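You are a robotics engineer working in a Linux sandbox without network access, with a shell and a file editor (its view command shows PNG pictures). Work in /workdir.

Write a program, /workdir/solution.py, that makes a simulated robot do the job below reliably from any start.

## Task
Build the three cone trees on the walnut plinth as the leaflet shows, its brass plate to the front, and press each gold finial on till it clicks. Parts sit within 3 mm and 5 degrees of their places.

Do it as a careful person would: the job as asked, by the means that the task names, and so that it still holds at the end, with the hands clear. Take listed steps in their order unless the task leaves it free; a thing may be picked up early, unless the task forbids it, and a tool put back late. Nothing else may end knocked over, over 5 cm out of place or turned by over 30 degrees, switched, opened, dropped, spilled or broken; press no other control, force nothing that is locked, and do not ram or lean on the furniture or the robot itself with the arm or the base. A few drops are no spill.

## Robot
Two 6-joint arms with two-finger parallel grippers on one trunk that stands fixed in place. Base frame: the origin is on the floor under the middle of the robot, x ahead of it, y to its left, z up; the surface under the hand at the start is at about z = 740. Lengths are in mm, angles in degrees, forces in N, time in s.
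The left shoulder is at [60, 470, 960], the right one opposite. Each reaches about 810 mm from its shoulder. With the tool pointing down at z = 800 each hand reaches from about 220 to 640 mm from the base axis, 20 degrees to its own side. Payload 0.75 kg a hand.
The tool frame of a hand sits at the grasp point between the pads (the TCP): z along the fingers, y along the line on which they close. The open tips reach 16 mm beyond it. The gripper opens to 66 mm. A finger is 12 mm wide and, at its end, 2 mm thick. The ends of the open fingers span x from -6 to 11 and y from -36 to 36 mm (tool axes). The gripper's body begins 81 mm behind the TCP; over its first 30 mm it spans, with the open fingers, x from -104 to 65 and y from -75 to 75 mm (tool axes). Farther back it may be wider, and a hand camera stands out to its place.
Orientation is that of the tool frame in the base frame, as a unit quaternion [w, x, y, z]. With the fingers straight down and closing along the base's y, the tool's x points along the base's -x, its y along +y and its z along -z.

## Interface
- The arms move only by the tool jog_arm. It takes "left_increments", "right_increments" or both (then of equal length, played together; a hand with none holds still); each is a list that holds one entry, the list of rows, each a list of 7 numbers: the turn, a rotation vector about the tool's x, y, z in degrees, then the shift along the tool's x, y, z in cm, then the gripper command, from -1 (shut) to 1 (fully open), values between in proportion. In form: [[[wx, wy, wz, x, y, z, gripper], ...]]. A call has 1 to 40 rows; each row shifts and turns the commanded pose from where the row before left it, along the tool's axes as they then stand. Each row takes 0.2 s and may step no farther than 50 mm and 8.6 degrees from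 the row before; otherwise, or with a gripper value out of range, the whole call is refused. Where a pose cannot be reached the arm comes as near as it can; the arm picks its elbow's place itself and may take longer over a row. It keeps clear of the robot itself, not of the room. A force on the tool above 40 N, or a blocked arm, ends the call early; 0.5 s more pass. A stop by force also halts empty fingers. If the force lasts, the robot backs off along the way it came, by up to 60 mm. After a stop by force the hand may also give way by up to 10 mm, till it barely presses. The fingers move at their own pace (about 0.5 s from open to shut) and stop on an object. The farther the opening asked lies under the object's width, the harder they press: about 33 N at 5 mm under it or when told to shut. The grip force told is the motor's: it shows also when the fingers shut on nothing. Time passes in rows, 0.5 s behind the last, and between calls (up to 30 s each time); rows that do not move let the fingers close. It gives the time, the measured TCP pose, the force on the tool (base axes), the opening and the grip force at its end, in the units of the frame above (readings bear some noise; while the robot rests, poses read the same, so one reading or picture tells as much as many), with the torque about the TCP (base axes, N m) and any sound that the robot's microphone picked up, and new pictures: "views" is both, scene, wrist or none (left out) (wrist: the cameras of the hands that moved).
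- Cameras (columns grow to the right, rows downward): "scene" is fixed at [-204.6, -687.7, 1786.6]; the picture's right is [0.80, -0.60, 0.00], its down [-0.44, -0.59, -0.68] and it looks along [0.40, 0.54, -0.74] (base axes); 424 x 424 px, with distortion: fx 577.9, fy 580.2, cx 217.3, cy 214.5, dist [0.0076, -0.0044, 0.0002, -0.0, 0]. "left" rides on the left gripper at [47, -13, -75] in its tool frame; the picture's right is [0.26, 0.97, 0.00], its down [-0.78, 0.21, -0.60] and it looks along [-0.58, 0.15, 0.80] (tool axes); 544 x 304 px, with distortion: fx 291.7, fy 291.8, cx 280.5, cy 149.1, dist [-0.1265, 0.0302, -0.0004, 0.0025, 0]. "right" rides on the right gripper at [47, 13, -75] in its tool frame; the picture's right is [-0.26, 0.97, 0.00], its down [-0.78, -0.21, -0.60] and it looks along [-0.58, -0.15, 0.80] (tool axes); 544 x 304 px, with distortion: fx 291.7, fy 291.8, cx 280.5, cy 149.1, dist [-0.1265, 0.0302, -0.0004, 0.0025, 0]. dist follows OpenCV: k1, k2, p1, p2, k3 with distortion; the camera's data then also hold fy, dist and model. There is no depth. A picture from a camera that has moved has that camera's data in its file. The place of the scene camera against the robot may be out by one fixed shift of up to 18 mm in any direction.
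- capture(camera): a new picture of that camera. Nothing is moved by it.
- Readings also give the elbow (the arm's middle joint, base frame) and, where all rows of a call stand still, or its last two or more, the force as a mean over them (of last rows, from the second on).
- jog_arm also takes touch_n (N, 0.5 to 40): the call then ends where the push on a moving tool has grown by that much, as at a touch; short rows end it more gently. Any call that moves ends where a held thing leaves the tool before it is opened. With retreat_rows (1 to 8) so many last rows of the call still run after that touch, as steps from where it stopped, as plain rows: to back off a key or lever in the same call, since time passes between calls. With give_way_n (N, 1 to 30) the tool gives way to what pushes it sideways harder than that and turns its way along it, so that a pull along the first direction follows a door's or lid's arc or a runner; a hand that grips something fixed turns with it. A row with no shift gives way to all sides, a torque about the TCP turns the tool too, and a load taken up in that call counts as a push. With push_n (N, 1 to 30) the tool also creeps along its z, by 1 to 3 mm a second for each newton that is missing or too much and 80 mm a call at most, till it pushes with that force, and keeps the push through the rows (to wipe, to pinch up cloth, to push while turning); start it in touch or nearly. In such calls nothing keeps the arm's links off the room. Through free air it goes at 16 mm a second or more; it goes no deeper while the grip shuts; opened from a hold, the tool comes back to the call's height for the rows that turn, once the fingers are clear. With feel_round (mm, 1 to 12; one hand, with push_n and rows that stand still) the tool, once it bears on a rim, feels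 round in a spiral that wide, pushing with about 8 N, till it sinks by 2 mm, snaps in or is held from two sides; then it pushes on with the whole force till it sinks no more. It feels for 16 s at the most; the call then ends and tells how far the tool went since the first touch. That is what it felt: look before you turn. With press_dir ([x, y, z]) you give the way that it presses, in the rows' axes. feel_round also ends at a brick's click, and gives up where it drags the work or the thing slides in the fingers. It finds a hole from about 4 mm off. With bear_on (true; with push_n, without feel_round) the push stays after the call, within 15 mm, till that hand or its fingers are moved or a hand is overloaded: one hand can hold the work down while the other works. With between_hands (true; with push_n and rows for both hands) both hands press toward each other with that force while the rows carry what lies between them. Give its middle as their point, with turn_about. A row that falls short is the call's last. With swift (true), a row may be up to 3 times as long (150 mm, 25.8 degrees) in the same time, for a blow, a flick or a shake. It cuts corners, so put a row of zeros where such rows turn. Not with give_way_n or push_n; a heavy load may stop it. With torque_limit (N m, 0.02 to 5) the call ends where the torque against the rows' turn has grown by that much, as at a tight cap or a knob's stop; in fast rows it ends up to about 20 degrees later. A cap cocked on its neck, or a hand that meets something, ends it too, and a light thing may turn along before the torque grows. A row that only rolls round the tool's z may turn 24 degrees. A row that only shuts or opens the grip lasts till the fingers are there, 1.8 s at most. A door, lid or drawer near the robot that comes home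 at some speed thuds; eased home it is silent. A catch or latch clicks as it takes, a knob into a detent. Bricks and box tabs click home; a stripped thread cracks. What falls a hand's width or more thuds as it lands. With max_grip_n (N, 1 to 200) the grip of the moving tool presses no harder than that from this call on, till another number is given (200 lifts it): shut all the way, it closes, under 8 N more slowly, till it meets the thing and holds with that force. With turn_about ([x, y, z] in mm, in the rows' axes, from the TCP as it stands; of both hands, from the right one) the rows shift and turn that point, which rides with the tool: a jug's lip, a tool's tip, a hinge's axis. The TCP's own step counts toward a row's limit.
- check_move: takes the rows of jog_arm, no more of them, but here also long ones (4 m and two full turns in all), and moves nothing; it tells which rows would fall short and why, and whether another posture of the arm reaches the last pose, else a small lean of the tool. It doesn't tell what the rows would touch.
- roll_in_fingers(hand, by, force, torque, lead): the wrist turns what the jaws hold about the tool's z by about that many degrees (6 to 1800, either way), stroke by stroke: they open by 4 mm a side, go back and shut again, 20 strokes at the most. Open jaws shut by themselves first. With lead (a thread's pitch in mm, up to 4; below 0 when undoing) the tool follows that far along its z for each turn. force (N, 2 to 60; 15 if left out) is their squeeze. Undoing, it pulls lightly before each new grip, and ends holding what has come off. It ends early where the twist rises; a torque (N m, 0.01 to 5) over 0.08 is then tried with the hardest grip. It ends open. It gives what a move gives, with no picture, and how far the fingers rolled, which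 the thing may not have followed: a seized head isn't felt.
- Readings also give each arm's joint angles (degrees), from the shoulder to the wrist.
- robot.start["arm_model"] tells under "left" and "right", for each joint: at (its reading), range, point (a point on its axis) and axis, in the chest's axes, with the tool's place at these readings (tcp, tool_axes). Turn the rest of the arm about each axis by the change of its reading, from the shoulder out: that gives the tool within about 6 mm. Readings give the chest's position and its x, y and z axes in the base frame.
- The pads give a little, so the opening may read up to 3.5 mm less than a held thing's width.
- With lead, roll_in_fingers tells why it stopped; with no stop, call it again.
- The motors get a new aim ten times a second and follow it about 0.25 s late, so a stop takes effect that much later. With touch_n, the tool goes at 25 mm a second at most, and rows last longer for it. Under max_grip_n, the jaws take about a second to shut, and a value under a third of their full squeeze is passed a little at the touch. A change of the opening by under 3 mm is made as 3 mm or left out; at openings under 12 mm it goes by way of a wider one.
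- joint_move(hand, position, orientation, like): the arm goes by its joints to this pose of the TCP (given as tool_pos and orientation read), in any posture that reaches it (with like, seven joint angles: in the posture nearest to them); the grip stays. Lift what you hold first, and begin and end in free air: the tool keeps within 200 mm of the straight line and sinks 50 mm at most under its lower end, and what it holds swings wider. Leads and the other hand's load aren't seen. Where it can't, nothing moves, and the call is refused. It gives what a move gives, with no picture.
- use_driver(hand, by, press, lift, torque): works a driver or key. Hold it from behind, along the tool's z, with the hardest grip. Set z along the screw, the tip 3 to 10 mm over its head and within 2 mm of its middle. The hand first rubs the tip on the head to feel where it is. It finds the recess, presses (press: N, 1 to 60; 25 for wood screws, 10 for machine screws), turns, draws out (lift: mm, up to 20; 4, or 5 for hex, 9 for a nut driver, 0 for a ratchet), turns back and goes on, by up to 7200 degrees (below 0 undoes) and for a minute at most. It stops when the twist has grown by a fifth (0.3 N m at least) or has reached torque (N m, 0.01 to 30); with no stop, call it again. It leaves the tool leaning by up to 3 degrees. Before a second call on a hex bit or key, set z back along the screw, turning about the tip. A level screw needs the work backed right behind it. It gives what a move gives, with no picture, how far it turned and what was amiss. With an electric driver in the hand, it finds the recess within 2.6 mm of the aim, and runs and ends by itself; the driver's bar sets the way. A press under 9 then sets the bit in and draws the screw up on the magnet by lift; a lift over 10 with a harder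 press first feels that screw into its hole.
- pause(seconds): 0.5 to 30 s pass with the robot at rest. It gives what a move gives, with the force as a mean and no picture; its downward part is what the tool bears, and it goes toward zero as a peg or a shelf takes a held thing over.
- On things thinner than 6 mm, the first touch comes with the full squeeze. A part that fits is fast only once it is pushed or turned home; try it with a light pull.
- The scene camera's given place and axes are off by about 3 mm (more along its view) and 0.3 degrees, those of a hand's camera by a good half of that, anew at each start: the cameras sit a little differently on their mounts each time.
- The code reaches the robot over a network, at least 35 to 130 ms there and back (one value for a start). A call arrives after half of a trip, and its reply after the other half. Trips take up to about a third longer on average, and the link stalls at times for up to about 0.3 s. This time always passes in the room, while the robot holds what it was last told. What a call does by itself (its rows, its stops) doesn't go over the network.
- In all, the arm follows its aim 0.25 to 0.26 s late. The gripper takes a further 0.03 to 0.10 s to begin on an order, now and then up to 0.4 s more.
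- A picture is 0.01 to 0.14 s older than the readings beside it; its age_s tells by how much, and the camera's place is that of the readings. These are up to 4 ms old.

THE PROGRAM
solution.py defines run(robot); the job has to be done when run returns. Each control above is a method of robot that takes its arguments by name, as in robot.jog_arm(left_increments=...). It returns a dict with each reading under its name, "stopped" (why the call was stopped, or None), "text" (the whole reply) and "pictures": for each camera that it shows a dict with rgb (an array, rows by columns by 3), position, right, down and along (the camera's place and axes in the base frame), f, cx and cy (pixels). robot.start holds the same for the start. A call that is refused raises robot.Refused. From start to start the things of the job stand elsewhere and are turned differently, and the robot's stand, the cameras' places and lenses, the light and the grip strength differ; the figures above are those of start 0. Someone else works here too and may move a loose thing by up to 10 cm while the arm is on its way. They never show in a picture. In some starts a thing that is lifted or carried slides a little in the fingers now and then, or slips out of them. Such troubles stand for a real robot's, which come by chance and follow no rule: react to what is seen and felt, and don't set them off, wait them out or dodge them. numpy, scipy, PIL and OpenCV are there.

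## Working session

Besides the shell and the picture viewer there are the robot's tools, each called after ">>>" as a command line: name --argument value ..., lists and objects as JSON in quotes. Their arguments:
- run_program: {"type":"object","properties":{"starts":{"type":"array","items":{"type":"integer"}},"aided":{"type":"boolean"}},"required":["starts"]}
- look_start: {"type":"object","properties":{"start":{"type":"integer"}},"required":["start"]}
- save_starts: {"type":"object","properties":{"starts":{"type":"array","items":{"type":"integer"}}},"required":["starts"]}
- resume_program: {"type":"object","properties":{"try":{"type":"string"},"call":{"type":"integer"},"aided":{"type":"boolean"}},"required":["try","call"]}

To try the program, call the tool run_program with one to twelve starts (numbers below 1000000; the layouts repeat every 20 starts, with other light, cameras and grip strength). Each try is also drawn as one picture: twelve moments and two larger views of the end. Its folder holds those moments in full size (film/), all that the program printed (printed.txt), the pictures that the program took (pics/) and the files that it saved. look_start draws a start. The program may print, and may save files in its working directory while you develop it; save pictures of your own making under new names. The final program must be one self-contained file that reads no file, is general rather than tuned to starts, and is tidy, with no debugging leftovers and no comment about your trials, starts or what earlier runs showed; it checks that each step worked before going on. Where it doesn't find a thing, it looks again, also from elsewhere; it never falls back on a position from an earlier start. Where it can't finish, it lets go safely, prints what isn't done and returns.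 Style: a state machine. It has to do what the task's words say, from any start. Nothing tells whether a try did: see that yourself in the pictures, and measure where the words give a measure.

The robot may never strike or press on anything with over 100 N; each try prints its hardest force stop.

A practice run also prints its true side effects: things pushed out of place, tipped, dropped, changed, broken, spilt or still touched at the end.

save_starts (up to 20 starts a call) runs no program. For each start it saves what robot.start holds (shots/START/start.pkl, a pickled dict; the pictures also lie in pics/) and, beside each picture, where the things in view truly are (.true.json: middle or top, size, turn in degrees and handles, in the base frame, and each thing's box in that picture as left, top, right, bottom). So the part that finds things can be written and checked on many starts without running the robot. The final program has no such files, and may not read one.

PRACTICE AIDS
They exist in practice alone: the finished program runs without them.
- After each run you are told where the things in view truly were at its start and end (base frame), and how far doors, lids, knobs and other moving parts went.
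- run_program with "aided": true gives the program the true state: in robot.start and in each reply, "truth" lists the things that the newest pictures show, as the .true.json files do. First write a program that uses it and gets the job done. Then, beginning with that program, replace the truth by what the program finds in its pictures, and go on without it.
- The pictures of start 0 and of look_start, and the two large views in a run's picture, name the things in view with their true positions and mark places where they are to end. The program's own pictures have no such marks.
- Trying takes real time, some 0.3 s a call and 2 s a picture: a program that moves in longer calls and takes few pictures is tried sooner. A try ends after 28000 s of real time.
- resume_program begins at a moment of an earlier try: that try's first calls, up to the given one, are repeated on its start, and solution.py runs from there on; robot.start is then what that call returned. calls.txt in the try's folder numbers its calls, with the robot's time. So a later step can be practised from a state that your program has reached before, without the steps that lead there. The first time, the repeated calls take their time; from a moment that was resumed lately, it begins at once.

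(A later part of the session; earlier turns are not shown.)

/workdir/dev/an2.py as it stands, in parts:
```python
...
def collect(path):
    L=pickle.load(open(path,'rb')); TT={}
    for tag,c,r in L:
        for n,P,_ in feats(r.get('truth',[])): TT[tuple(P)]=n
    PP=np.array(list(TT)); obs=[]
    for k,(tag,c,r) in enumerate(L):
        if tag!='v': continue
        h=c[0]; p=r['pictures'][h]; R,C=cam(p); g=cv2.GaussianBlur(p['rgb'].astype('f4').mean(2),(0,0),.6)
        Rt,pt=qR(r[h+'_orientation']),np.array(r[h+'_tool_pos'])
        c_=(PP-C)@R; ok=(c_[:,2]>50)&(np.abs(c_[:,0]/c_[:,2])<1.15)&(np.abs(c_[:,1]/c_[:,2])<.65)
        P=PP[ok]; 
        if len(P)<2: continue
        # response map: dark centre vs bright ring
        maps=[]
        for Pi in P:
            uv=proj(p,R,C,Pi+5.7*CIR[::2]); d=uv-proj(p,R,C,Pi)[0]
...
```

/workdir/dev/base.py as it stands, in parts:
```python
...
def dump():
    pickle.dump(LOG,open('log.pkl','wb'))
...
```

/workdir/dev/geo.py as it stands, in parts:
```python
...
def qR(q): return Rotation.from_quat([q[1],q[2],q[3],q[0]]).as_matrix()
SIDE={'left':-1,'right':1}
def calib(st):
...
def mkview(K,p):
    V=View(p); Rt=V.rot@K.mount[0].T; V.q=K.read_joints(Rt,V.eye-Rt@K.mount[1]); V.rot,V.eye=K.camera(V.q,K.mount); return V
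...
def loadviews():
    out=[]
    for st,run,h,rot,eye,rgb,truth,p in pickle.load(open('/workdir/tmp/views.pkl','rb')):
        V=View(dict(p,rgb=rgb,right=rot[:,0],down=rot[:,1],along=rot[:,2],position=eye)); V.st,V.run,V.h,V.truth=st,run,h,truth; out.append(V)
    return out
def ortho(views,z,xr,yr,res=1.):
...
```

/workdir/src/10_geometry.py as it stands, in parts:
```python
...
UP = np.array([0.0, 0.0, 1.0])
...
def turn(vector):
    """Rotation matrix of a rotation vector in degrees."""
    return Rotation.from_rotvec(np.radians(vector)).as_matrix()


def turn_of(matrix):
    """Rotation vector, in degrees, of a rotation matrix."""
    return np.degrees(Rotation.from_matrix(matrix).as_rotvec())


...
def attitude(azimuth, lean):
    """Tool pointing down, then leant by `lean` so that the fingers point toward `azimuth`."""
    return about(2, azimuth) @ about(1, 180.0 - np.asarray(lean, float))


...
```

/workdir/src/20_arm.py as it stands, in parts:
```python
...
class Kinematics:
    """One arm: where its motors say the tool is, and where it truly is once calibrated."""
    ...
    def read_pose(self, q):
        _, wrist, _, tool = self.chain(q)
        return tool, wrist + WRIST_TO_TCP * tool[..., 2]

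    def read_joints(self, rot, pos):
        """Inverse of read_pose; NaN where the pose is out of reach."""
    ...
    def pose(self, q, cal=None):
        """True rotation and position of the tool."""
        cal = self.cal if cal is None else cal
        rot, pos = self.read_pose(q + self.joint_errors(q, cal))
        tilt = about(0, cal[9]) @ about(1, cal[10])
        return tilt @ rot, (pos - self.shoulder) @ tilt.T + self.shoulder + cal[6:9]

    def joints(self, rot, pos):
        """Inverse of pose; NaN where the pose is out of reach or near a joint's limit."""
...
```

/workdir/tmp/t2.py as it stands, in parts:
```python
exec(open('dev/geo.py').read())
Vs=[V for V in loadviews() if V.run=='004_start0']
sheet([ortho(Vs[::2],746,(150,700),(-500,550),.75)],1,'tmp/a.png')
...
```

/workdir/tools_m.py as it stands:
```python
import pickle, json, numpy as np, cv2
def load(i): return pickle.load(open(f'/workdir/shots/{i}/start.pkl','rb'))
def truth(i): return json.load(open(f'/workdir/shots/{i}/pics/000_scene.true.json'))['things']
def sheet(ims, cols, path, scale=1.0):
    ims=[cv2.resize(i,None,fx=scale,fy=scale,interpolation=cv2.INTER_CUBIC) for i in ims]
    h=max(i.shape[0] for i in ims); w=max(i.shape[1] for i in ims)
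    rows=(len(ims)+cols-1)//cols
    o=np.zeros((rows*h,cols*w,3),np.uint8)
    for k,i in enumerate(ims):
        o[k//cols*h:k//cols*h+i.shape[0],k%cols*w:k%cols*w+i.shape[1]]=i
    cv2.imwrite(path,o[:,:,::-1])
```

View /workdir/tmp/a.png

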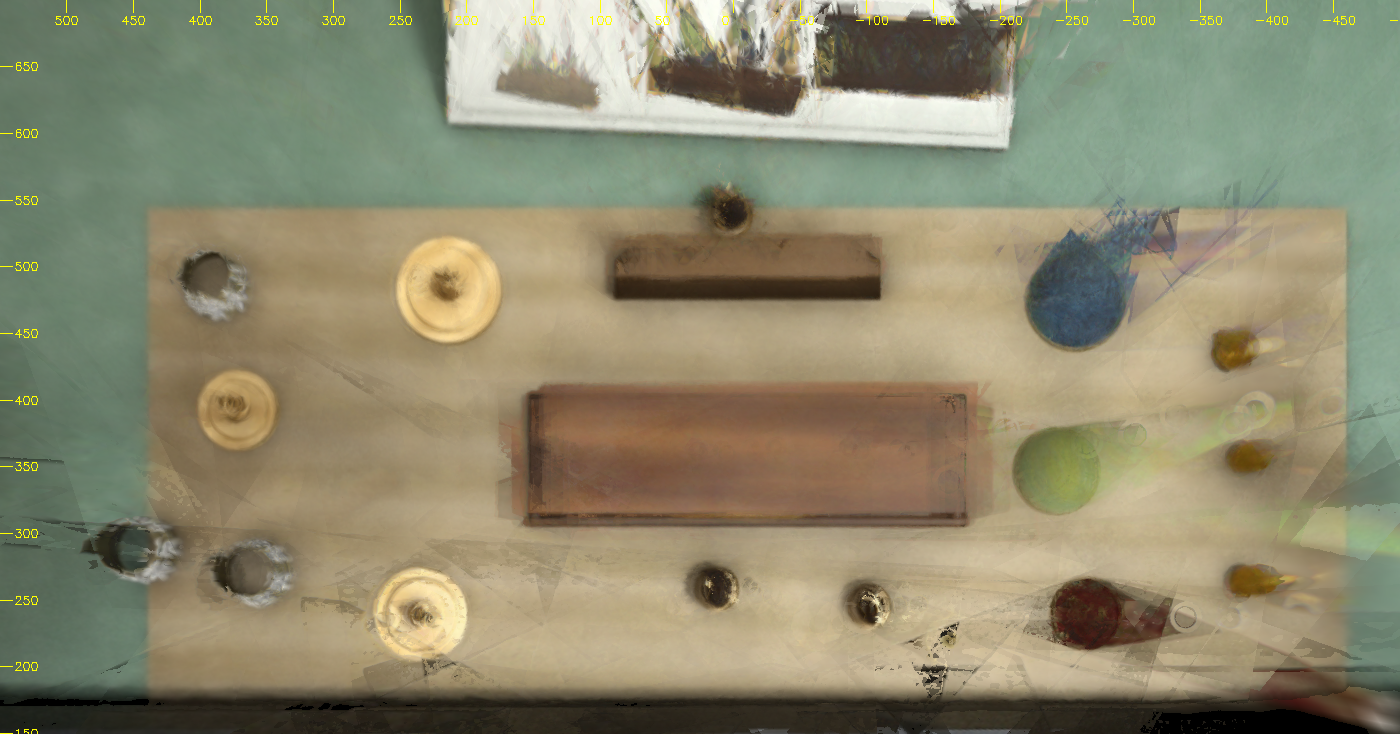

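View /workdir/tmp/b.png

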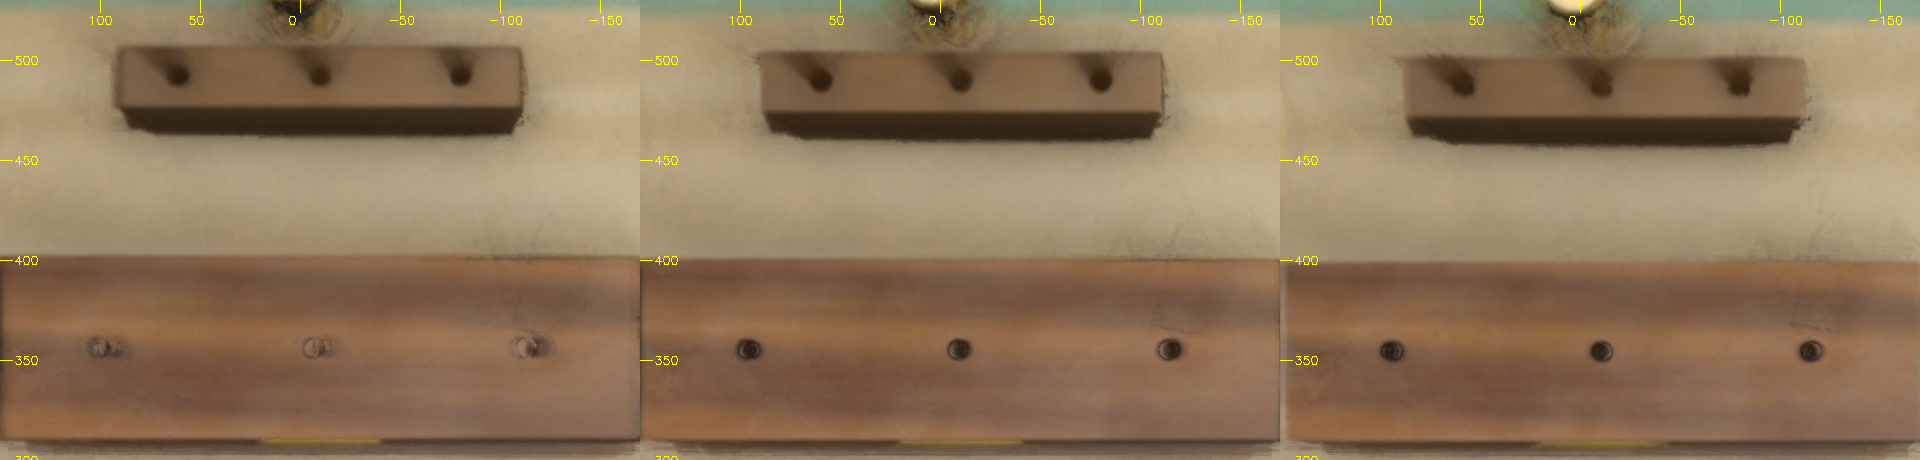

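```bash
cd /workdir
cat > tmp/t.py <<'E'
exec(open('dev/geo.py').read())
K={}
for h,(c,m) in pickle.load(open('tmp/cal0.pkl','rb')).items(): K[h]=Kinematics(SIDE[h]); K[h].cal=c; K[h].mount=m
L=pickle.load(open('runs/005_start0/log.pkl','rb')); ims=[]
def grid(V,R,p,a,b,off,ar,br,res=.25):
    A=np.arange(*ar,res); B=np.arange(*br,res); loc=np.zeros((len(B),len(A),3)); loc[...,a]=A; loc[...,b]=B[:,None]; loc[...,3-a-b]=off
    im=sample(V.rgb,V.project(loc@R.T+p)); im=np.clip((im/255.)**.5*300,0,255).astype('u1').copy()
    for v in range(-200,200,20):
        c=int((v-ar[0])/res); cv2.line(im,(c,0),(c,2000),(0,120,255)); cv2.putText(im,str(v),(c+2,12),0,.4,(255,255,0))
        c=int((v-br[0])/res); cv2.line(im,(0,c),(2000,c),(0,120,255)); cv2.putText(im,str(v),(2,c-2),0,.4,(255,255,0))
    return im
for k,a,off in ((66,0,8),(64,1,0),(60,0,0)):
    V=mkview(K['left'],L[k][2]['pictures']['left']); r=L[k-1][2]
    R,p=K['right'].pose(K['right'].read_joints(qR(r['right_orientation']),np.array(r['right_tool_pos'])))
    print('eye',(V.eye-p)@R,r['right_opening'])
    ims.append(grid(V,R,p,a,2,off,(-125,95) if a==0 else (-100,100),(-215,25),.35))
sheet(ims,3,'tmp/a.png')
# platform front edge and leaflet corners by two-view planes
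Vs=[V for V in loadviews() if V.run=='004_start0']
sheet([ortho(Vs,z,(80,260),(-600,600),1.3) for z in (800,815,830)],1,'tmp/b.png')
E
python3 tmp/t.py
```

```text
eye [  0.97 231.6  -72.28] 16.8
eye [-299.59    7.4   -74.37] 66.0
eye [  4.44 299.23 -71.61] 66.0
```

View /workdir/tmp/a.png

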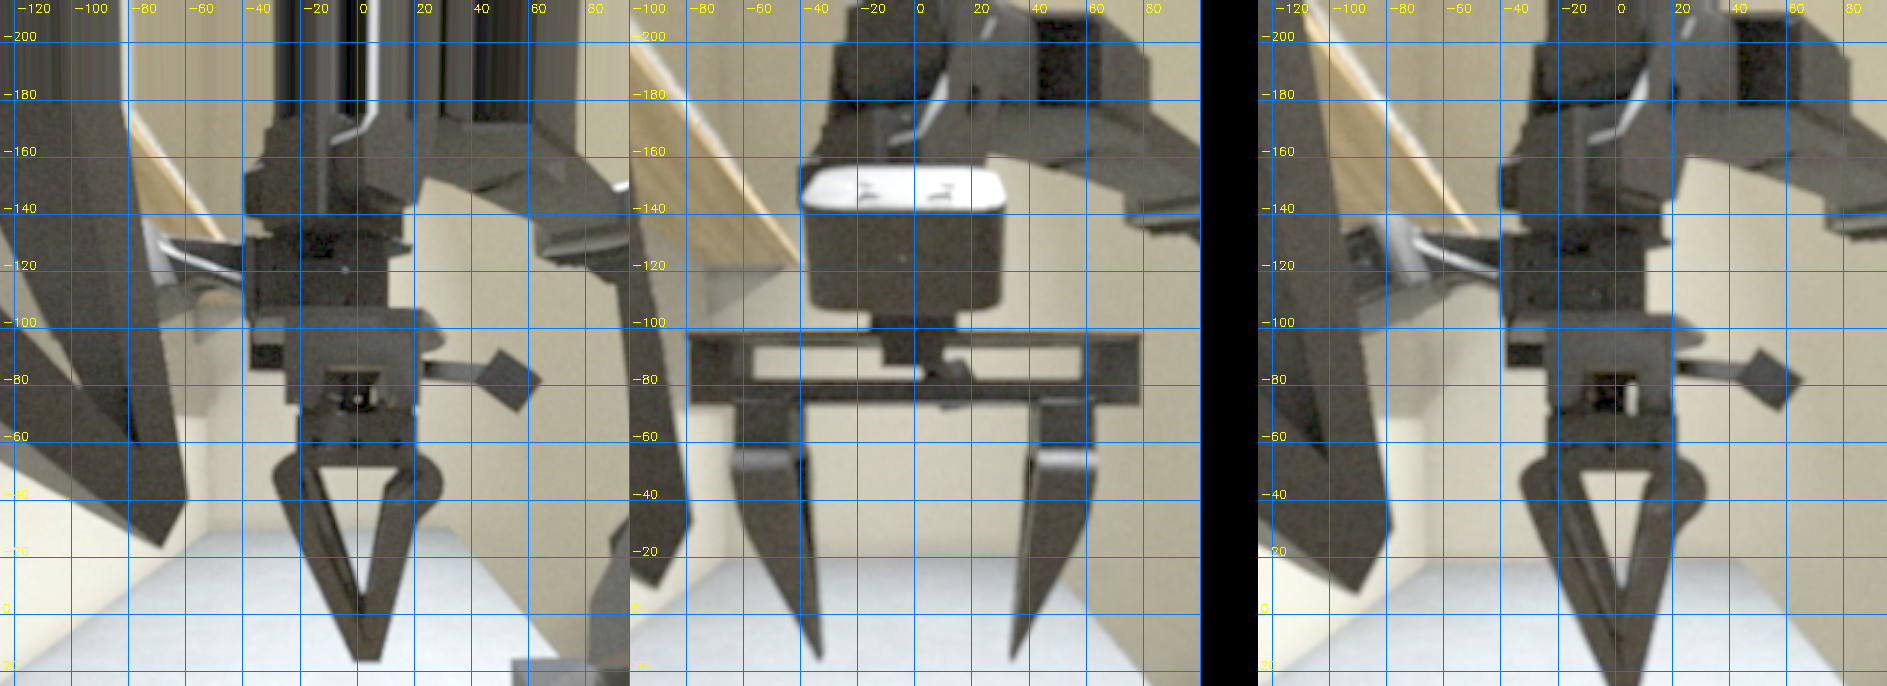

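View /workdir/tmp/b.png

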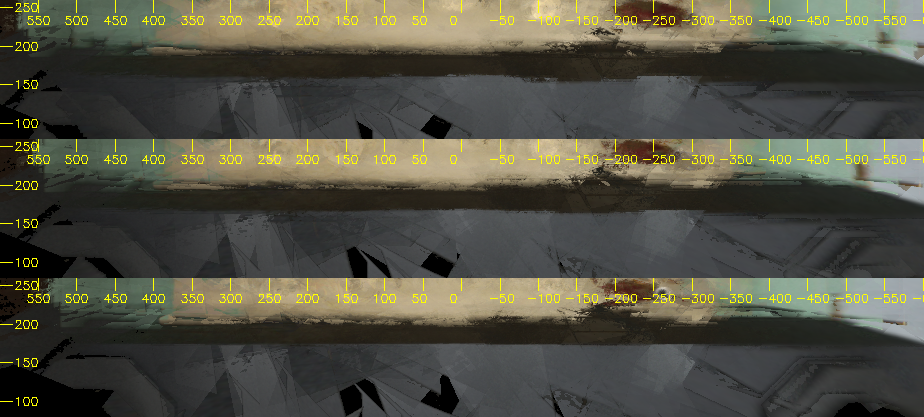

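```bash
cd /workdir
cat > src/50_hand.py <<'E'


# ----------------------------------------------------------------------------- moving a hand

FRICTION = np.array([0.17, 0.95, 0.32, 0.2, 0.2, 0.22])
FULL_OPENING = 66.0


class Hand:
    """Moves one arm. Each command leads the joints by the angle that their friction takes up."""

    def __init__(self, robot, name):
        self.robot, self.name = robot, name
        self.kin = Kinematics(1 if name == "right" else -1)
        self.grip = 1.0
        self.lead = np.zeros(6)
        self.reply = robot.start
        self.read(robot.start)

    def read(self, reply):
        self.reply = reply
        w, x, y, z = reply[self.name + "_orientation"]
        self.told = Rotation.from_quat([x, y, z, w]).as_matrix(), np.array(reply[self.name + "_tool_pos"], float)
        self.q = self.kin.read_joints(*self.told)
        if np.isnan(self.q).any():
            self.q = np.delete(np.array(reply[self.name + "_joint angles"], float), 2)
        self.opening = float(reply[self.name + "_opening"])
        self.force = np.array(reply.get(self.name + "_mean force", reply[self.name + "_force"]), float)

    def pose(self):
        return self.kin.pose(self.q)

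    def send(self, aims, rest=0, pressing=False, **options):
        """Commands a row for each set of joint angles; says whether all rows ran."""
        start = self.q + self.lead
        aims = np.vstack([start, np.reshape(aims, (-1, 6))])
        rot, pos = self.kin.read_pose(aims)
        rows = [[*turn_of(rot[i].T @ rot[i + 1]), *((pos[i + 1] - pos[i]) @ rot[i] / 10), self.grip]
                for i in range(len(aims) - 1)] + [[0, 0, 0, 0, 0, 0, self.grip]] * rest
        whole = True
        for i in range(0, len(rows), 40):
            part = [[float(v) for v in row] for row in rows[i:i + 40]]
            self.read(self.robot.jog_arm(**{self.name + "_increments": [part]}, views="none", **options))
            if self.reply["stopped"] or "out of reach" in self.reply["text"]:
                whole = False
                break
        if not whole or "push_n" in options:
            self.lead = np.zeros(6)
        elif pressing:
            self.lead = aims[-1] - self.q
        else:
            self.lead = np.clip(aims[-1] - self.q, -FRICTION, FRICTION)
        return whole

    def aims_for(self, track):
        """The commands under which the joints follow a track of joint angles."""
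        aims, last, lead = [], self.q, self.lead
        for q in track:
            lead = np.where(np.abs(q - last) > 0.02, np.sign(q - last) * FRICTION, lead)
            last = np.where(np.abs(q - last) > 0.02, q, last)
            aims.append(last + lead)
        return aims

    def line(self, rot, pos, step):
        """Joint angles along the straight way to a true pose, or None if it leaves the reach."""
        rot0, pos0 = self.pose()
        swing = turn_of(rot @ rot0.T)
        count = int(max(np.linalg.norm(pos - pos0) / step, np.linalg.norm(swing) / 4)) + 1
        t = np.arange(1, count + 1)[:, None] / count
        track = self.kin.joints(turn(t * swing) @ rot0, pos0 + t * (pos - pos0))
        return None if np.isnan(track).any() else track

    def slide(self, rot, pos, step=12.0, **options):
        track = self.line(rot, pos, step)
        return track is not None and self.send(self.aims_for(track), **options)

    def settle(self, rot, pos, within=0.7, tries=5):
        """Corrects till the tool is at the pose; returns what distance is left."""
        for _ in range(tries):
            if np.linalg.norm(self.pose()[1] - pos) < within:
                break
            self.slide(rot, pos, step=4.0)
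        return np.linalg.norm(self.pose()[1] - pos)

    def travel(self, corners, pace=1.0):
        """Runs along straight lines in joint space."""
        track, last = [], self.q
        for q in corners:
            rot, pos = self.kin.read_pose(last + np.linspace(0, 1, 21)[:, None] * (q - last))
            shift = np.linalg.norm(np.diff(pos, axis=0), axis=1).max() * 20
            swing = np.linalg.norm(turn_of(np.swapaxes(rot[:-1], 1, 2) @ rot[1:]), axis=1).max() * 20
            count = int(max(shift / 32, swing / 6) / pace) + 1
            track += [last + (q - last) * k / count for k in range(1, count + 1)]
            last = q
        return self.send(self.aims_for(track))

    def set_opening(self, width, **options):
        self.grip = float(np.clip(2 * width / FULL_OPENING - 1, -1, 1))
        return self.send([], rest=2, **options)
E
cat > dev/x4.py <<'E'
import pickle
np.set_printoptions(precision=2, suppress=True, linewidth=160)
LOGF=open('log.txt','w')
def log(*a): print(*a,file=LOGF,flush=True)
def hands(robot):
    H={h:Hand(robot,h) for h in ('left','right')}
    for h in H: H[h].kin.cal=np.array(CAL[h])
    return H
def go(h,az,lean,pos,settle=False):
    R=attitude(az,lean); pos=np.array(pos,float); q=h.kin.joints(R,pos)
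    assert not np.isnan(q).any(),(az,lean,pos)
    h.travel([q])
    if settle: h.settle(R,pos)
def extra(h): return [l for l in h.reply['text'].split('\n') if not l.startswith(('left_','right_','chest','t:')) and 'joints allow' not in l]
def st(h,tag,pos=None): log(tag,'t',h.reply['t'],h.pose()[1]-(0 if pos is None else pos),'F',h.force,'o',h.opening,h.reply[h.name+'_grasp_force'],h.reply['stopped'] or '',extra(h) or '')
def tr(robot,name,cam='scene'):
    r=robot.capture(camera=cam); log('   truth',[(t['name'],t['centre'],t['tilt']) for t in r['truth'] if name in t['name']])
E
cat > dev/e4.py <<'E'
def run(robot):
    H=hands(robot); r=H['right']; l=H['left']; rng=np.random.default_rng(0)
    go(l,0,0,[300,400,1050]); go(r,45,35,[400,-100,960])
    R=attitude(45,35)
    for k in range(8):
        p=np.array([400,-100,960])+rng.uniform(-20,20,3); e=[]
        r.slide(R,p); e.append(r.pose()[1]-p)
        for i in range(4): r.slide(R,p); e.append(r.pose()[1]-p)
        log('settle',*e)
    for k in range(3):
        p=r.pose()[1]; e=[]
        for i in range(1,7): r.slide(R,p-[0,0,4*i],step=2); e.append(r.pose()[1]-(p-[0,0,4*i]))
        log('down',*e); r.slide(R,p)
    # short rod
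    zg=746+100; P=np.array([490,-10,zg])-R@[3,0,10]
    r.set_opening(35); go(r,45,35,P+[0,0,90]); r.slide(R,P); r.settle(R,P); st(r,'at rod',P)
    r.set_opening(0); st(r,'shut',P); tr(robot,'short rod')
    r.slide(R,P+[0,0,45],step=5); st(r,'lift',P); tr(robot,'short rod','right')
    Q=np.array([355,-115,774+100])-R@[3,0,10]
    go(r,45,35,Q+[0,0,25]); 
    go(l,-45,20,[300,-40,850]); robot.capture(camera='left')
    for dx,dy in ((0,0),(1,0),(-1,0),(0,1),(0,-1),(2,0),(-2,0),(0,2),(0,-2)):
        T=Q+[dx,dy,0]; r.slide(R,T+[0,0,8]); r.settle(R,T+[0,0,4],.4); st(r,f'over {dx} {dy}',Q)
        r.slide(R,T-[0,0,8],step=2,pressing=True,rest=2); st(r,'   down',Q)
        if dx==-2 or dy==2:
            r.send([],rest=3,push_n=8,feel_round=3,press_dir=[float(v) for v in R.T@-UP]); st(r,'   feel',Q); tr(robot,'short rod','left')
        r.slide(R,r.pose()[1]*[1,1,0]+[0,0,Q[2]+10],step=4)
    r.settle(R,Q+[0,0,4],.4); r.slide(R,Q-[0,0,3],step=2,pressing=True)
    r.send([],rest=3,push_n=10,feel_round=3,press_dir=[float(v) for v in R.T@-UP]); st(r,'   feel',Q); tr(robot,'short rod','left')
    r.set_opening(35); st(r,'open',Q); r.slide(R,r.pose()[1]+[-20,-20,70]); tr(robot,'short rod','left')
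E
cat > dev/mk.sh <<'E'
#!/bin/bash
# exploration build: library + stored calibration + experiment
cd /workdir; cat src/10_geometry.py src/20_arm.py src/50_hand.py > solution.py
python3 -c "
import pickle; print('CAL=',{h:[round(float(x),3) for x in c] for h,(c,m) in pickle.load(open('tmp/cal0.pkl','rb')).items()})" >> solution.py
cat dev/x4.py $1 >> solution.py
E
chmod +x dev/mk.sh; dev/mk.sh dev/e4.py
```

```text
(no output)
```

>>> run_program --starts '[0]' --aided true

```text
start 0: the program ran to its end; ended at 151 s after 100 calls; force stops 0; side effects: none; picture: runs/006_start0/film.png
truly, at the start (base frame, mm): medium rod middle [490.0, -80.0, 832.0], turned -90.0 degrees; wooden spool middle [259.0, 13.0, 763.0], turned -100.0 degrees; medium disc middle [240.0, 235.0, 756.0], turned -90.0 degrees; striped tree cone middle [347.0, -242.0, 796.0], turned -167.0 degrees; daisy collar middle [484.0, 386.0, 756.0], turned -136.0 degrees; wooden spool middle [538.0, 3.0, 763.0], turned 129.0 degrees; large disc middle [481.0, 213.0, 756.0], turned -5.0 degrees; paisley tree cone middle [474.0, -256.0, 806.0], turned -156.0 degrees; daisy collar middle [271.0, 354.0, 756.0], turned -15.0 degrees; short rod middle [490.0, -10.0, 822.0], turned -90.0 degrees; wooden spool middle [246.0, -101.0, 763.0], turned 162.0 degrees; small disc middle [392.0, 371.0, 756.0], turned 144.0 degrees; brocade tree cone middle [240.0, -265.0, 786.0], turned 50.0 degrees; daisy collar middle [288.0, 438.0, 756.0], turned -47.0 degrees; gold finial middle [436.0, -368.0, 757.0], turned 123.0 degrees; gold finial middle [355.0, -380.0, 761.0], turned -90.0 degrees
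truly, at the end (base frame, mm): medium rod middle [490.0, -80.0, 832.0], turned -90.0 degrees; wooden spool middle [259.0, 13.0, 763.0], turned -100.0 degrees; medium disc middle [240.0, 235.0, 756.0], turned -90.0 degrees; striped tree cone middle [347.0, -242.0, 796.0], turned -167.0 degrees; daisy collar middle [484.0, 386.0, 756.0], turned -136.0 degrees; long rod middle [490.0, 60.0, 842.0], turned -90.0 degrees; wooden spool middle [538.0, 3.0, 763.0], turned 129.0 degrees; large disc middle [481.0, 213.0, 756.0], turned -5.0 degrees; paisley tree cone middle [474.0, -256.0, 806.0], turned -156.0 degrees; daisy collar middle [271.0, 354.0, 756.0], turned -15.0 degrees; short rod middle [245.0, -139.0, 751.0], turned 146.0 degrees; wooden spool middle [246.0, -101.0, 763.0], turned 163.0 degrees; small disc middle [392.0, 371.0, 756.0], turned 144.0 degrees; brocade tree cone middle [240.0, -265.0, 786.0], turned 50.0 degrees; daisy collar middle [288.0, 438.0, 756.0], turned -47.0 degrees; gold finial middle [436.0, -368.0, 757.0], turned 123.0 degrees
```

```bash
cd /workdir; cat runs/006_start0/log.txt | tr -s ' '
```

```text
settle [ 0.1 -0.04 1.54] [ 0.09 -0.34 -0.65] [-1.19 -0.16 -1.05] [ 0.51 0.04 -0.07] [ 1.21 -0.13 0.56]
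settle [ 0.46 -1.86 -2.69] [-0.37 1.65 1.05] [-0.37 0.67 0.97] [ 0.77 -1.16 0.98] [ 0.65 -0.34 1.48]
settle [-1.07 -0.96 0.65] [0.51 1.14 0.52] [2.29 1.79 1.75] [-0.9 0.12 -2.28] [-0.2 -1.16 -2.53]
settle [1.43 0.57 2.5 ] [2.99 2.01 3.4 ] [-1.11 -0.45 -0.91] [-2.37 -1.66 -1.77] [-1.1 -0.24 0.1 ]
settle [ 0.47 1.33 -0.36] [-0.41 0.42 -0.86] [-1.08 -0.71 -0.86] [0.29 0.22 1.13] [-0.53 -0.78 -0.86]
settle [ 0.46 -2.68 -2.02] [0.17 1.21 0.13] [1.57 0.24 0.56] [1.18 0.52 0.44] [-0.43 0.71 -0.47]
settle [-1.41 0.47 1.65] [-0.5 -0.95 1.15] [-0.29 -1.67 -0.35] [ 0.71 -0.26 0.35] [0.39 1.68 0.56]
settle [-1.36 0.42 -1.95] [-2.45 1.5 0.41] [ 0.04 -0.6 0.32] [0.64 0.31 0.63] [0.23 1.6 1.09]
down [0.88 0.03 2.73] [0.46 0.11 0.46] [-0.28 0.49 -0.54] [ 0.09 0.77 -0.95] [-0.04 -0.55 -1.53] [-0.47 -0.64 -1.1 ]
down [1.01 1.6 2.05] [0.1 0.36 1.26] [-0.53 0.65 -0.03] [-0.38 -0.73 -0.78] [ 0.39 -0.62 -0.96] [-0.86 1.03 -1. ]
down [0.85 1.14 3.41] [ 0.78 -0.97 0.13] [-0.23 -0.13 -0.89] [ 0.74 -0.92 -1.15] [-1.31 0.71 -2.12] [-2.15 1.67 -2.24]
at rod t 73.5 [-0.38 -1.06 -0.15] F [10.4 9.4 -2.4] o 35.0 0.0 
shut t 74.6 [-0.38 -1.55 -0.43] F [ 8.09 7.4 -0.81] o 8.5 32.9 
 truth [('short rod', [491.0, -11.0, 822.0], 0)]
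lift t 77.3 [-0.84 -3.26 43.68] F [ 0.2 0.9 -5.9] o 8.5 33.3 
 truth [('short rod', [490.0, -12.0, 866.0], 1)]
over 0 0 t 85.2 [-0.28 2.37 16.46] F [-0.5 2. 3.3] o 8.5 32.9 
 down t 85.2 [-0.28 2.37 16.46] F [-0.5 2. 3.3] o 8.5 32.9 
over 1 0 t 87.0 [2.45 0.52 8.6 ] F [1. 0.9 3.9] o 8.5 32.9 
 down t 87.0 [2.45 0.52 8.6 ] F [1. 0.9 3.9] o 8.5 32.9 
over -1 0 t 88.5 [ 1.94 0.24 10.7 ] F [ 5.3 7.2 -2.3] o 8.5 33.5 
 down t 88.5 [ 1.94 0.24 10.7 ] F [ 5.3 7.2 -2.3] o 8.5 33.5 
over 0 1 t 90.2 [0.68 1.51 8.91] F [1.3 0.2 3.4] o 8.5 33.0 
 down t 90.2 [0.68 1.51 8.91] F [1.3 0.2 3.4] o 8.5 33.0 
over 0 -1 t 91.8 [-0.12 0.6 8.8 ] F [ 4.6 7.3 -1.6] o 8.5 32.4 
 down t 91.8 [-0.12 0.6 8.8 ] F [ 4.6 7.3 -1.6] o 8.5 32.4 
over 2 0 t 93.3 [ 1.47 0.05 10.32] F [-4.5 -6.4 1.7] o 8.5 33.6 
 down t 93.3 [ 1.47 0.05 10.32] F [-4.5 -6.4 1.7] o 8.5 33.6 
over -2 0 t 94.9 [ 1.28 -0.28 9.21] F [ 4.1 4.4 -3.6] o 8.5 33.1 
 down t 94.9 [ 1.28 -0.28 9.21] F [ 4.1 4.4 -3.6] o 8.5 33.1 
 feel t 113.7 [ 1.39 2.16 -3.39] F [0.45 1.08 9.99] o 8.5 33.1 ['the right tool went since the first touch: [-2.1, -1.7, -2.9]']
 truth [('short rod', [358.0, -111.0, 850.0], 3)]
over 0 2 t 114.5 [-5.78 -2.47 -3.73] F [ 1.1 -1.5 -1. ] o 8.8 33.1 
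 down t 114.5 [-5.78 -2.47 -3.73] F [ 1.1 -1.5 -1. ] o 8.8 33.1 
 feel t 132.5 [-7.07 0.22 -8.35] F [ 0.09 -0.07 10.58] o 8.8 33.0 ['the right tool went since the first touch: [-2.4, -1.4, -4.0]']
 truth [('short rod', [352.0, -111.0, 849.0], 13)]
over 0 -2 t 132.5 [-7.07 0.22 -8.35] F [ 0.09 -0.07 10.58] o 8.8 33.0 ['the right tool went since the first touch: [-2.4, -1.4, -4.0]']
 down t 132.5 [-7.07 0.22 -8.35] F [ 0.09 -0.07 10.58] o 8.8 33.0 ['the right tool went since the first touch: [-2.4, -1.4, -4.0]']
 feel t 149.4 [ -9.02 -1.71 -13.2 ] F [-1.04 -0.94 11.29] o 8.5 32.6 ['the right tool went since the first touch: [-2.1, -1.8, -4.9]']
 truth [('short rod', [350.0, -113.0, 847.0], 17)]
open t 150.7 [-10.31 -2.85 -18.77] F [-0.12 -1.31 4.07] o 34.5 0.1 ['heard: thud']
 truth [('short rod', [245.0, -139.0, 751.0], 90)]
```

```bash
cd /workdir
cat > dev/e5.py <<'E'
def run(robot):
    H=hands(robot); r=H['right']; l=H['left']; rng=np.random.default_rng(0)
    go(l,0,0,[300,400,1050]); go(r,45,20,[420,-100,980]); out=[]
    qc=r.q.copy(); q0=qc.copy()
    def step(tag,qs,**kw):
        nonlocal qc
        r.lead=qc-r.q; r.send(qs,**kw); qc=np.array(qs[-1]) if len(qs) else qc
        out.append((tag,qc-q0,r.q-q0,r.force,dict(r.reply)))
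    for j,amp in ((0,.1),(2,.15),(1,.3),(4,.15)):
        for rep in range(2):
            for d in [1]*10+[-1]*10:
                step(f'j{j}',[qc+d*amp*np.eye(6)[j]])
    for rep in range(6):
        step('cyc',[q0+np.ones(6)*k for k in (1,2,3)]); step('cyc0',[q0+np.ones(6)*k for k in (2,1,0)])
    for rep in range(4): step('rest',[],rest=3)
    pickle.dump(out,open('out.pkl','wb'))
E
dev/mk.sh dev/e5.py
```

```text
(no output)
```

>>> run_program --starts '[0]'

```text
start 0: the program ran to its end; ended at 150 s after 178 calls; force stops 0; side effects: none; picture: runs/007_start0/film.png
truly, at the start (base frame, mm): medium rod middle [490.0, -80.0, 832.0], turned -90.0 degrees; wooden spool middle [259.0, 13.0, 763.0], turned -100.0 degrees; medium disc middle [240.0, 235.0, 756.0], turned -90.0 degrees; striped tree cone middle [347.0, -242.0, 796.0], turned -167.0 degrees; daisy collar middle [484.0, 386.0, 756.0], turned -136.0 degrees; wooden spool middle [538.0, 3.0, 763.0], turned 129.0 degrees; large disc middle [481.0, 213.0, 756.0], turned -5.0 degrees; paisley tree cone middle [474.0, -256.0, 806.0], turned -156.0 degrees; daisy collar middle [271.0, 354.0, 756.0], turned -15.0 degrees; short rod middle [490.0, -10.0, 822.0], turned -90.0 degrees; wooden spool middle [246.0, -101.0, 763.0], turned 162.0 degrees; small disc middle [392.0, 371.0, 756.0], turned 144.0 degrees; brocade tree cone middle [240.0, -265.0, 786.0], turned 50.0 degrees; daisy collar middle [288.0, 438.0, 756.0], turned -47.0 degrees; gold finial middle [436.0, -368.0, 757.0], turned 123.0 degrees; gold finial middle [355.0, -380.0, 761.0], turned -90.0 degrees
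truly, at the end (base frame, mm): medium rod middle [490.0, -80.0, 832.0], turned -90.0 degrees; wooden spool middle [259.0, 13.0, 763.0], turned -100.0 degrees; medium disc middle [240.0, 235.0, 756.0], turned -90.0 degrees; striped tree cone middle [347.0, -242.0, 796.0], turned -167.0 degrees; daisy collar middle [484.0, 386.0, 756.0], turned -136.0 degrees; long rod middle [490.0, 60.0, 842.0], turned -90.0 degrees; wooden spool middle [538.0, 3.0, 763.0], turned 129.0 degrees; large disc middle [481.0, 213.0, 756.0], turned -5.0 degrees; paisley tree cone middle [474.0, -256.0, 806.0], turned -156.0 degrees; daisy collar middle [271.0, 354.0, 756.0], turned -15.0 degrees; short rod middle [490.0, -10.0, 822.0], turned -90.0 degrees; wooden spool middle [246.0, -101.0, 763.0], turned 162.0 degrees; small disc middle [392.0, 371.0, 756.0], turned 144.0 degrees; brocade tree cone middle [240.0, -265.0, 786.0], turned 50.0 degrees; daisy collar middle [288.0, 438.0, 756.0], turned -47.0 degrees; gold finial middle [436.0, -368.0, 757.0], turned 123.0 degrees
```

```bash
cd /workdir; python3 -c "import matplotlib" ; cat > tmp/t.py <<'E'
exec(open('dev/geo.py').read())
O=pickle.load(open('runs/007_start0/out.pkl','rb'))
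for j in (0,2,1,4):
    o=[x for x in O if x[0]==f'j{j}']; c=np.array([x[1] for x in o]); q=np.array([x[2] for x in o])
    print(j,'cmd',c[:20,j]); print('  a',q[:20,j]); print('  b',q[20:,j]); print('  others std',q.std(0))
for x in O:
    if x[0] in('cyc0','rest'): print(x[0],x[2],x[4]['right_tool_pos'],x[3])
ims=[cv2.imread(f)[:,:,::-1] for f in sorted(glob.glob('runs/006_start0/pics/*left.png'))[1:3]+sorted(glob.glob('runs/006_start0/pics/*right.png'))[1:2]]
sheet(ims,3,'tmp/a.png',1.2)
E
python3 tmp/t.py
```

```text
0 cmd [0.1 0.2 0.3 0.4 0.5 0.6 0.7 0.8 0.9 1.  0.9 0.8 0.7 0.6 0.5 0.4 0.3 0.2 0.1 0. ]
  a [0.   0.01 0.06 0.12 0.23 0.35 0.53 0.59 0.65 0.76 0.77 0.76 0.75 0.69 0.61 0.39 0.32 0.21 0.14 0.03]
  b [0.03 0.06 0.17 0.29 0.44 0.47 0.48 0.6  0.61 0.61 0.63 0.63 0.63 0.65 0.55 0.46 0.45 0.37 0.29 0.04]
  others std [0.24 0.09 0.05 0.13 0.11 0.14]
2 cmd [0.15 0.3  0.45 0.6  0.75 0.9  1.05 1.2  1.35 1.5  1.35 1.2  1.05 0.9  0.75 0.6  0.45 0.3  0.15 0.  ]
  a [-0.01  0.35  0.52  0.58  0.64  0.66  1.07  1.15  1.15  1.49  1.45  1.33  1.18  1.3   0.82  0.84  0.86  0.34  0.35  0.39]
  b [0.39 0.32 0.26 0.64 0.51 0.51 0.51 0.76 1.   1.05 1.03 1.16 1.19 1.08 0.96 0.89 0.87 0.4  0.32 0.3 ]
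  others std [0.03 0.04 0.37 0.1  0.2  0.12]
1 cmd [0.3 0.6 0.9 1.2 1.5 1.8 2.1 2.4 2.7 3.  2.7 2.4 2.1 1.8 1.5 1.2 0.9 0.6 0.3 0. ]
  a [0.52 0.89 1.1  1.44 1.51 1.85 2.13 2.42 2.92 3.25 3.31 3.29 3.29 3.27 3.25 3.25 3.32 3.31 2.65 2.57]
  b [2.58 2.55 2.52 2.56 2.55 2.56 2.58 2.86 2.79 3.02 3.03 3.04 3.04 3.   3.04 2.99 3.08 3.06 2.56 2.42]
  others std [0.05 0.69 0.17 0.1  0.18 0.08]
4 cmd [0.15 0.3  0.45 0.6  0.75 0.9  1.05 1.2  1.35 1.5  1.35 1.2  1.05 0.9  0.75 0.6  0.45 0.3  0.15 0.  ]
  a [-0.05 -0.06 -0.04  0.84  0.72  0.86  1.05  1.08  1.07  1.85  1.48  1.48  1.48  1.19  1.19  1.19  0.74  0.74  0.08  0.08]
  b [0.08 0.08 0.08 0.75 0.75 0.75 0.83 0.76 1.4  1.4  1.4  1.48 1.53 1.06 1.06 1.06 0.54 0.54 0.53 0.17]
  others std [0.02 0.05 0.16 0.08 0.52 0.08]
cyc0 [ 0.07  2.31  0.71  0.14  0.32 -0.05] [415.4, -103.2, 952.1] [ 0.4  1.  -4.7]
cyc0 [ 0.15  2.34  0.18 -0.04  0.85  0.21] [415.7, -102.6, 954.5] [ 0.1  0.3 -4.1]
cyc0 [ 0.25  2.57  0.22 -0.18  0.36  0.46] [416.4, -101.3, 952.7] [ 0.3  0.5 -3.1]
cyc0 [0.13 2.54 0.32 0.03 0.36 0.26] [416.4, -101.9, 952.4] [ 1.   1.  -3.5]
cyc0 [ 0.07  2.65  0.33  0.06  0.51 -0.02] [416.3, -102.6, 951.2] [ 0.5  1.  -5.1]
cyc0 [ 0.29  2.81 -0.3  -0.06  0.97  0.52] [416.1, -100.5, 953.1] [-0.2  0.6 -4.7]
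rest [ 0.29  2.75 -0.28 -0.25  0.83  0.43] [416.8, -100.7, 953.6] [ 0.13  1.2  -4.36]
rest [ 0.29  2.75 -0.28 -0.25  0.83  0.43] [416.8, -100.7, 953.6] [ 0.25  1.11 -4.29]
rest [ 0.29  2.75 -0.28 -0.25  0.83  0.43] [416.8, -100.7, 953.6] [ 0.45  1.22 -4.2 ]
rest [ 0.29  2.75 -0.28 -0.25  0.83  0.43] [416.8, -100.7, 953.6] [ 0.3   1.19 -4.36]Traceback (most recent call last):
  File "<string>", line 1, in <module>
    import matplotlib
ModuleNotFoundError: No module named 'matplotlib'
```

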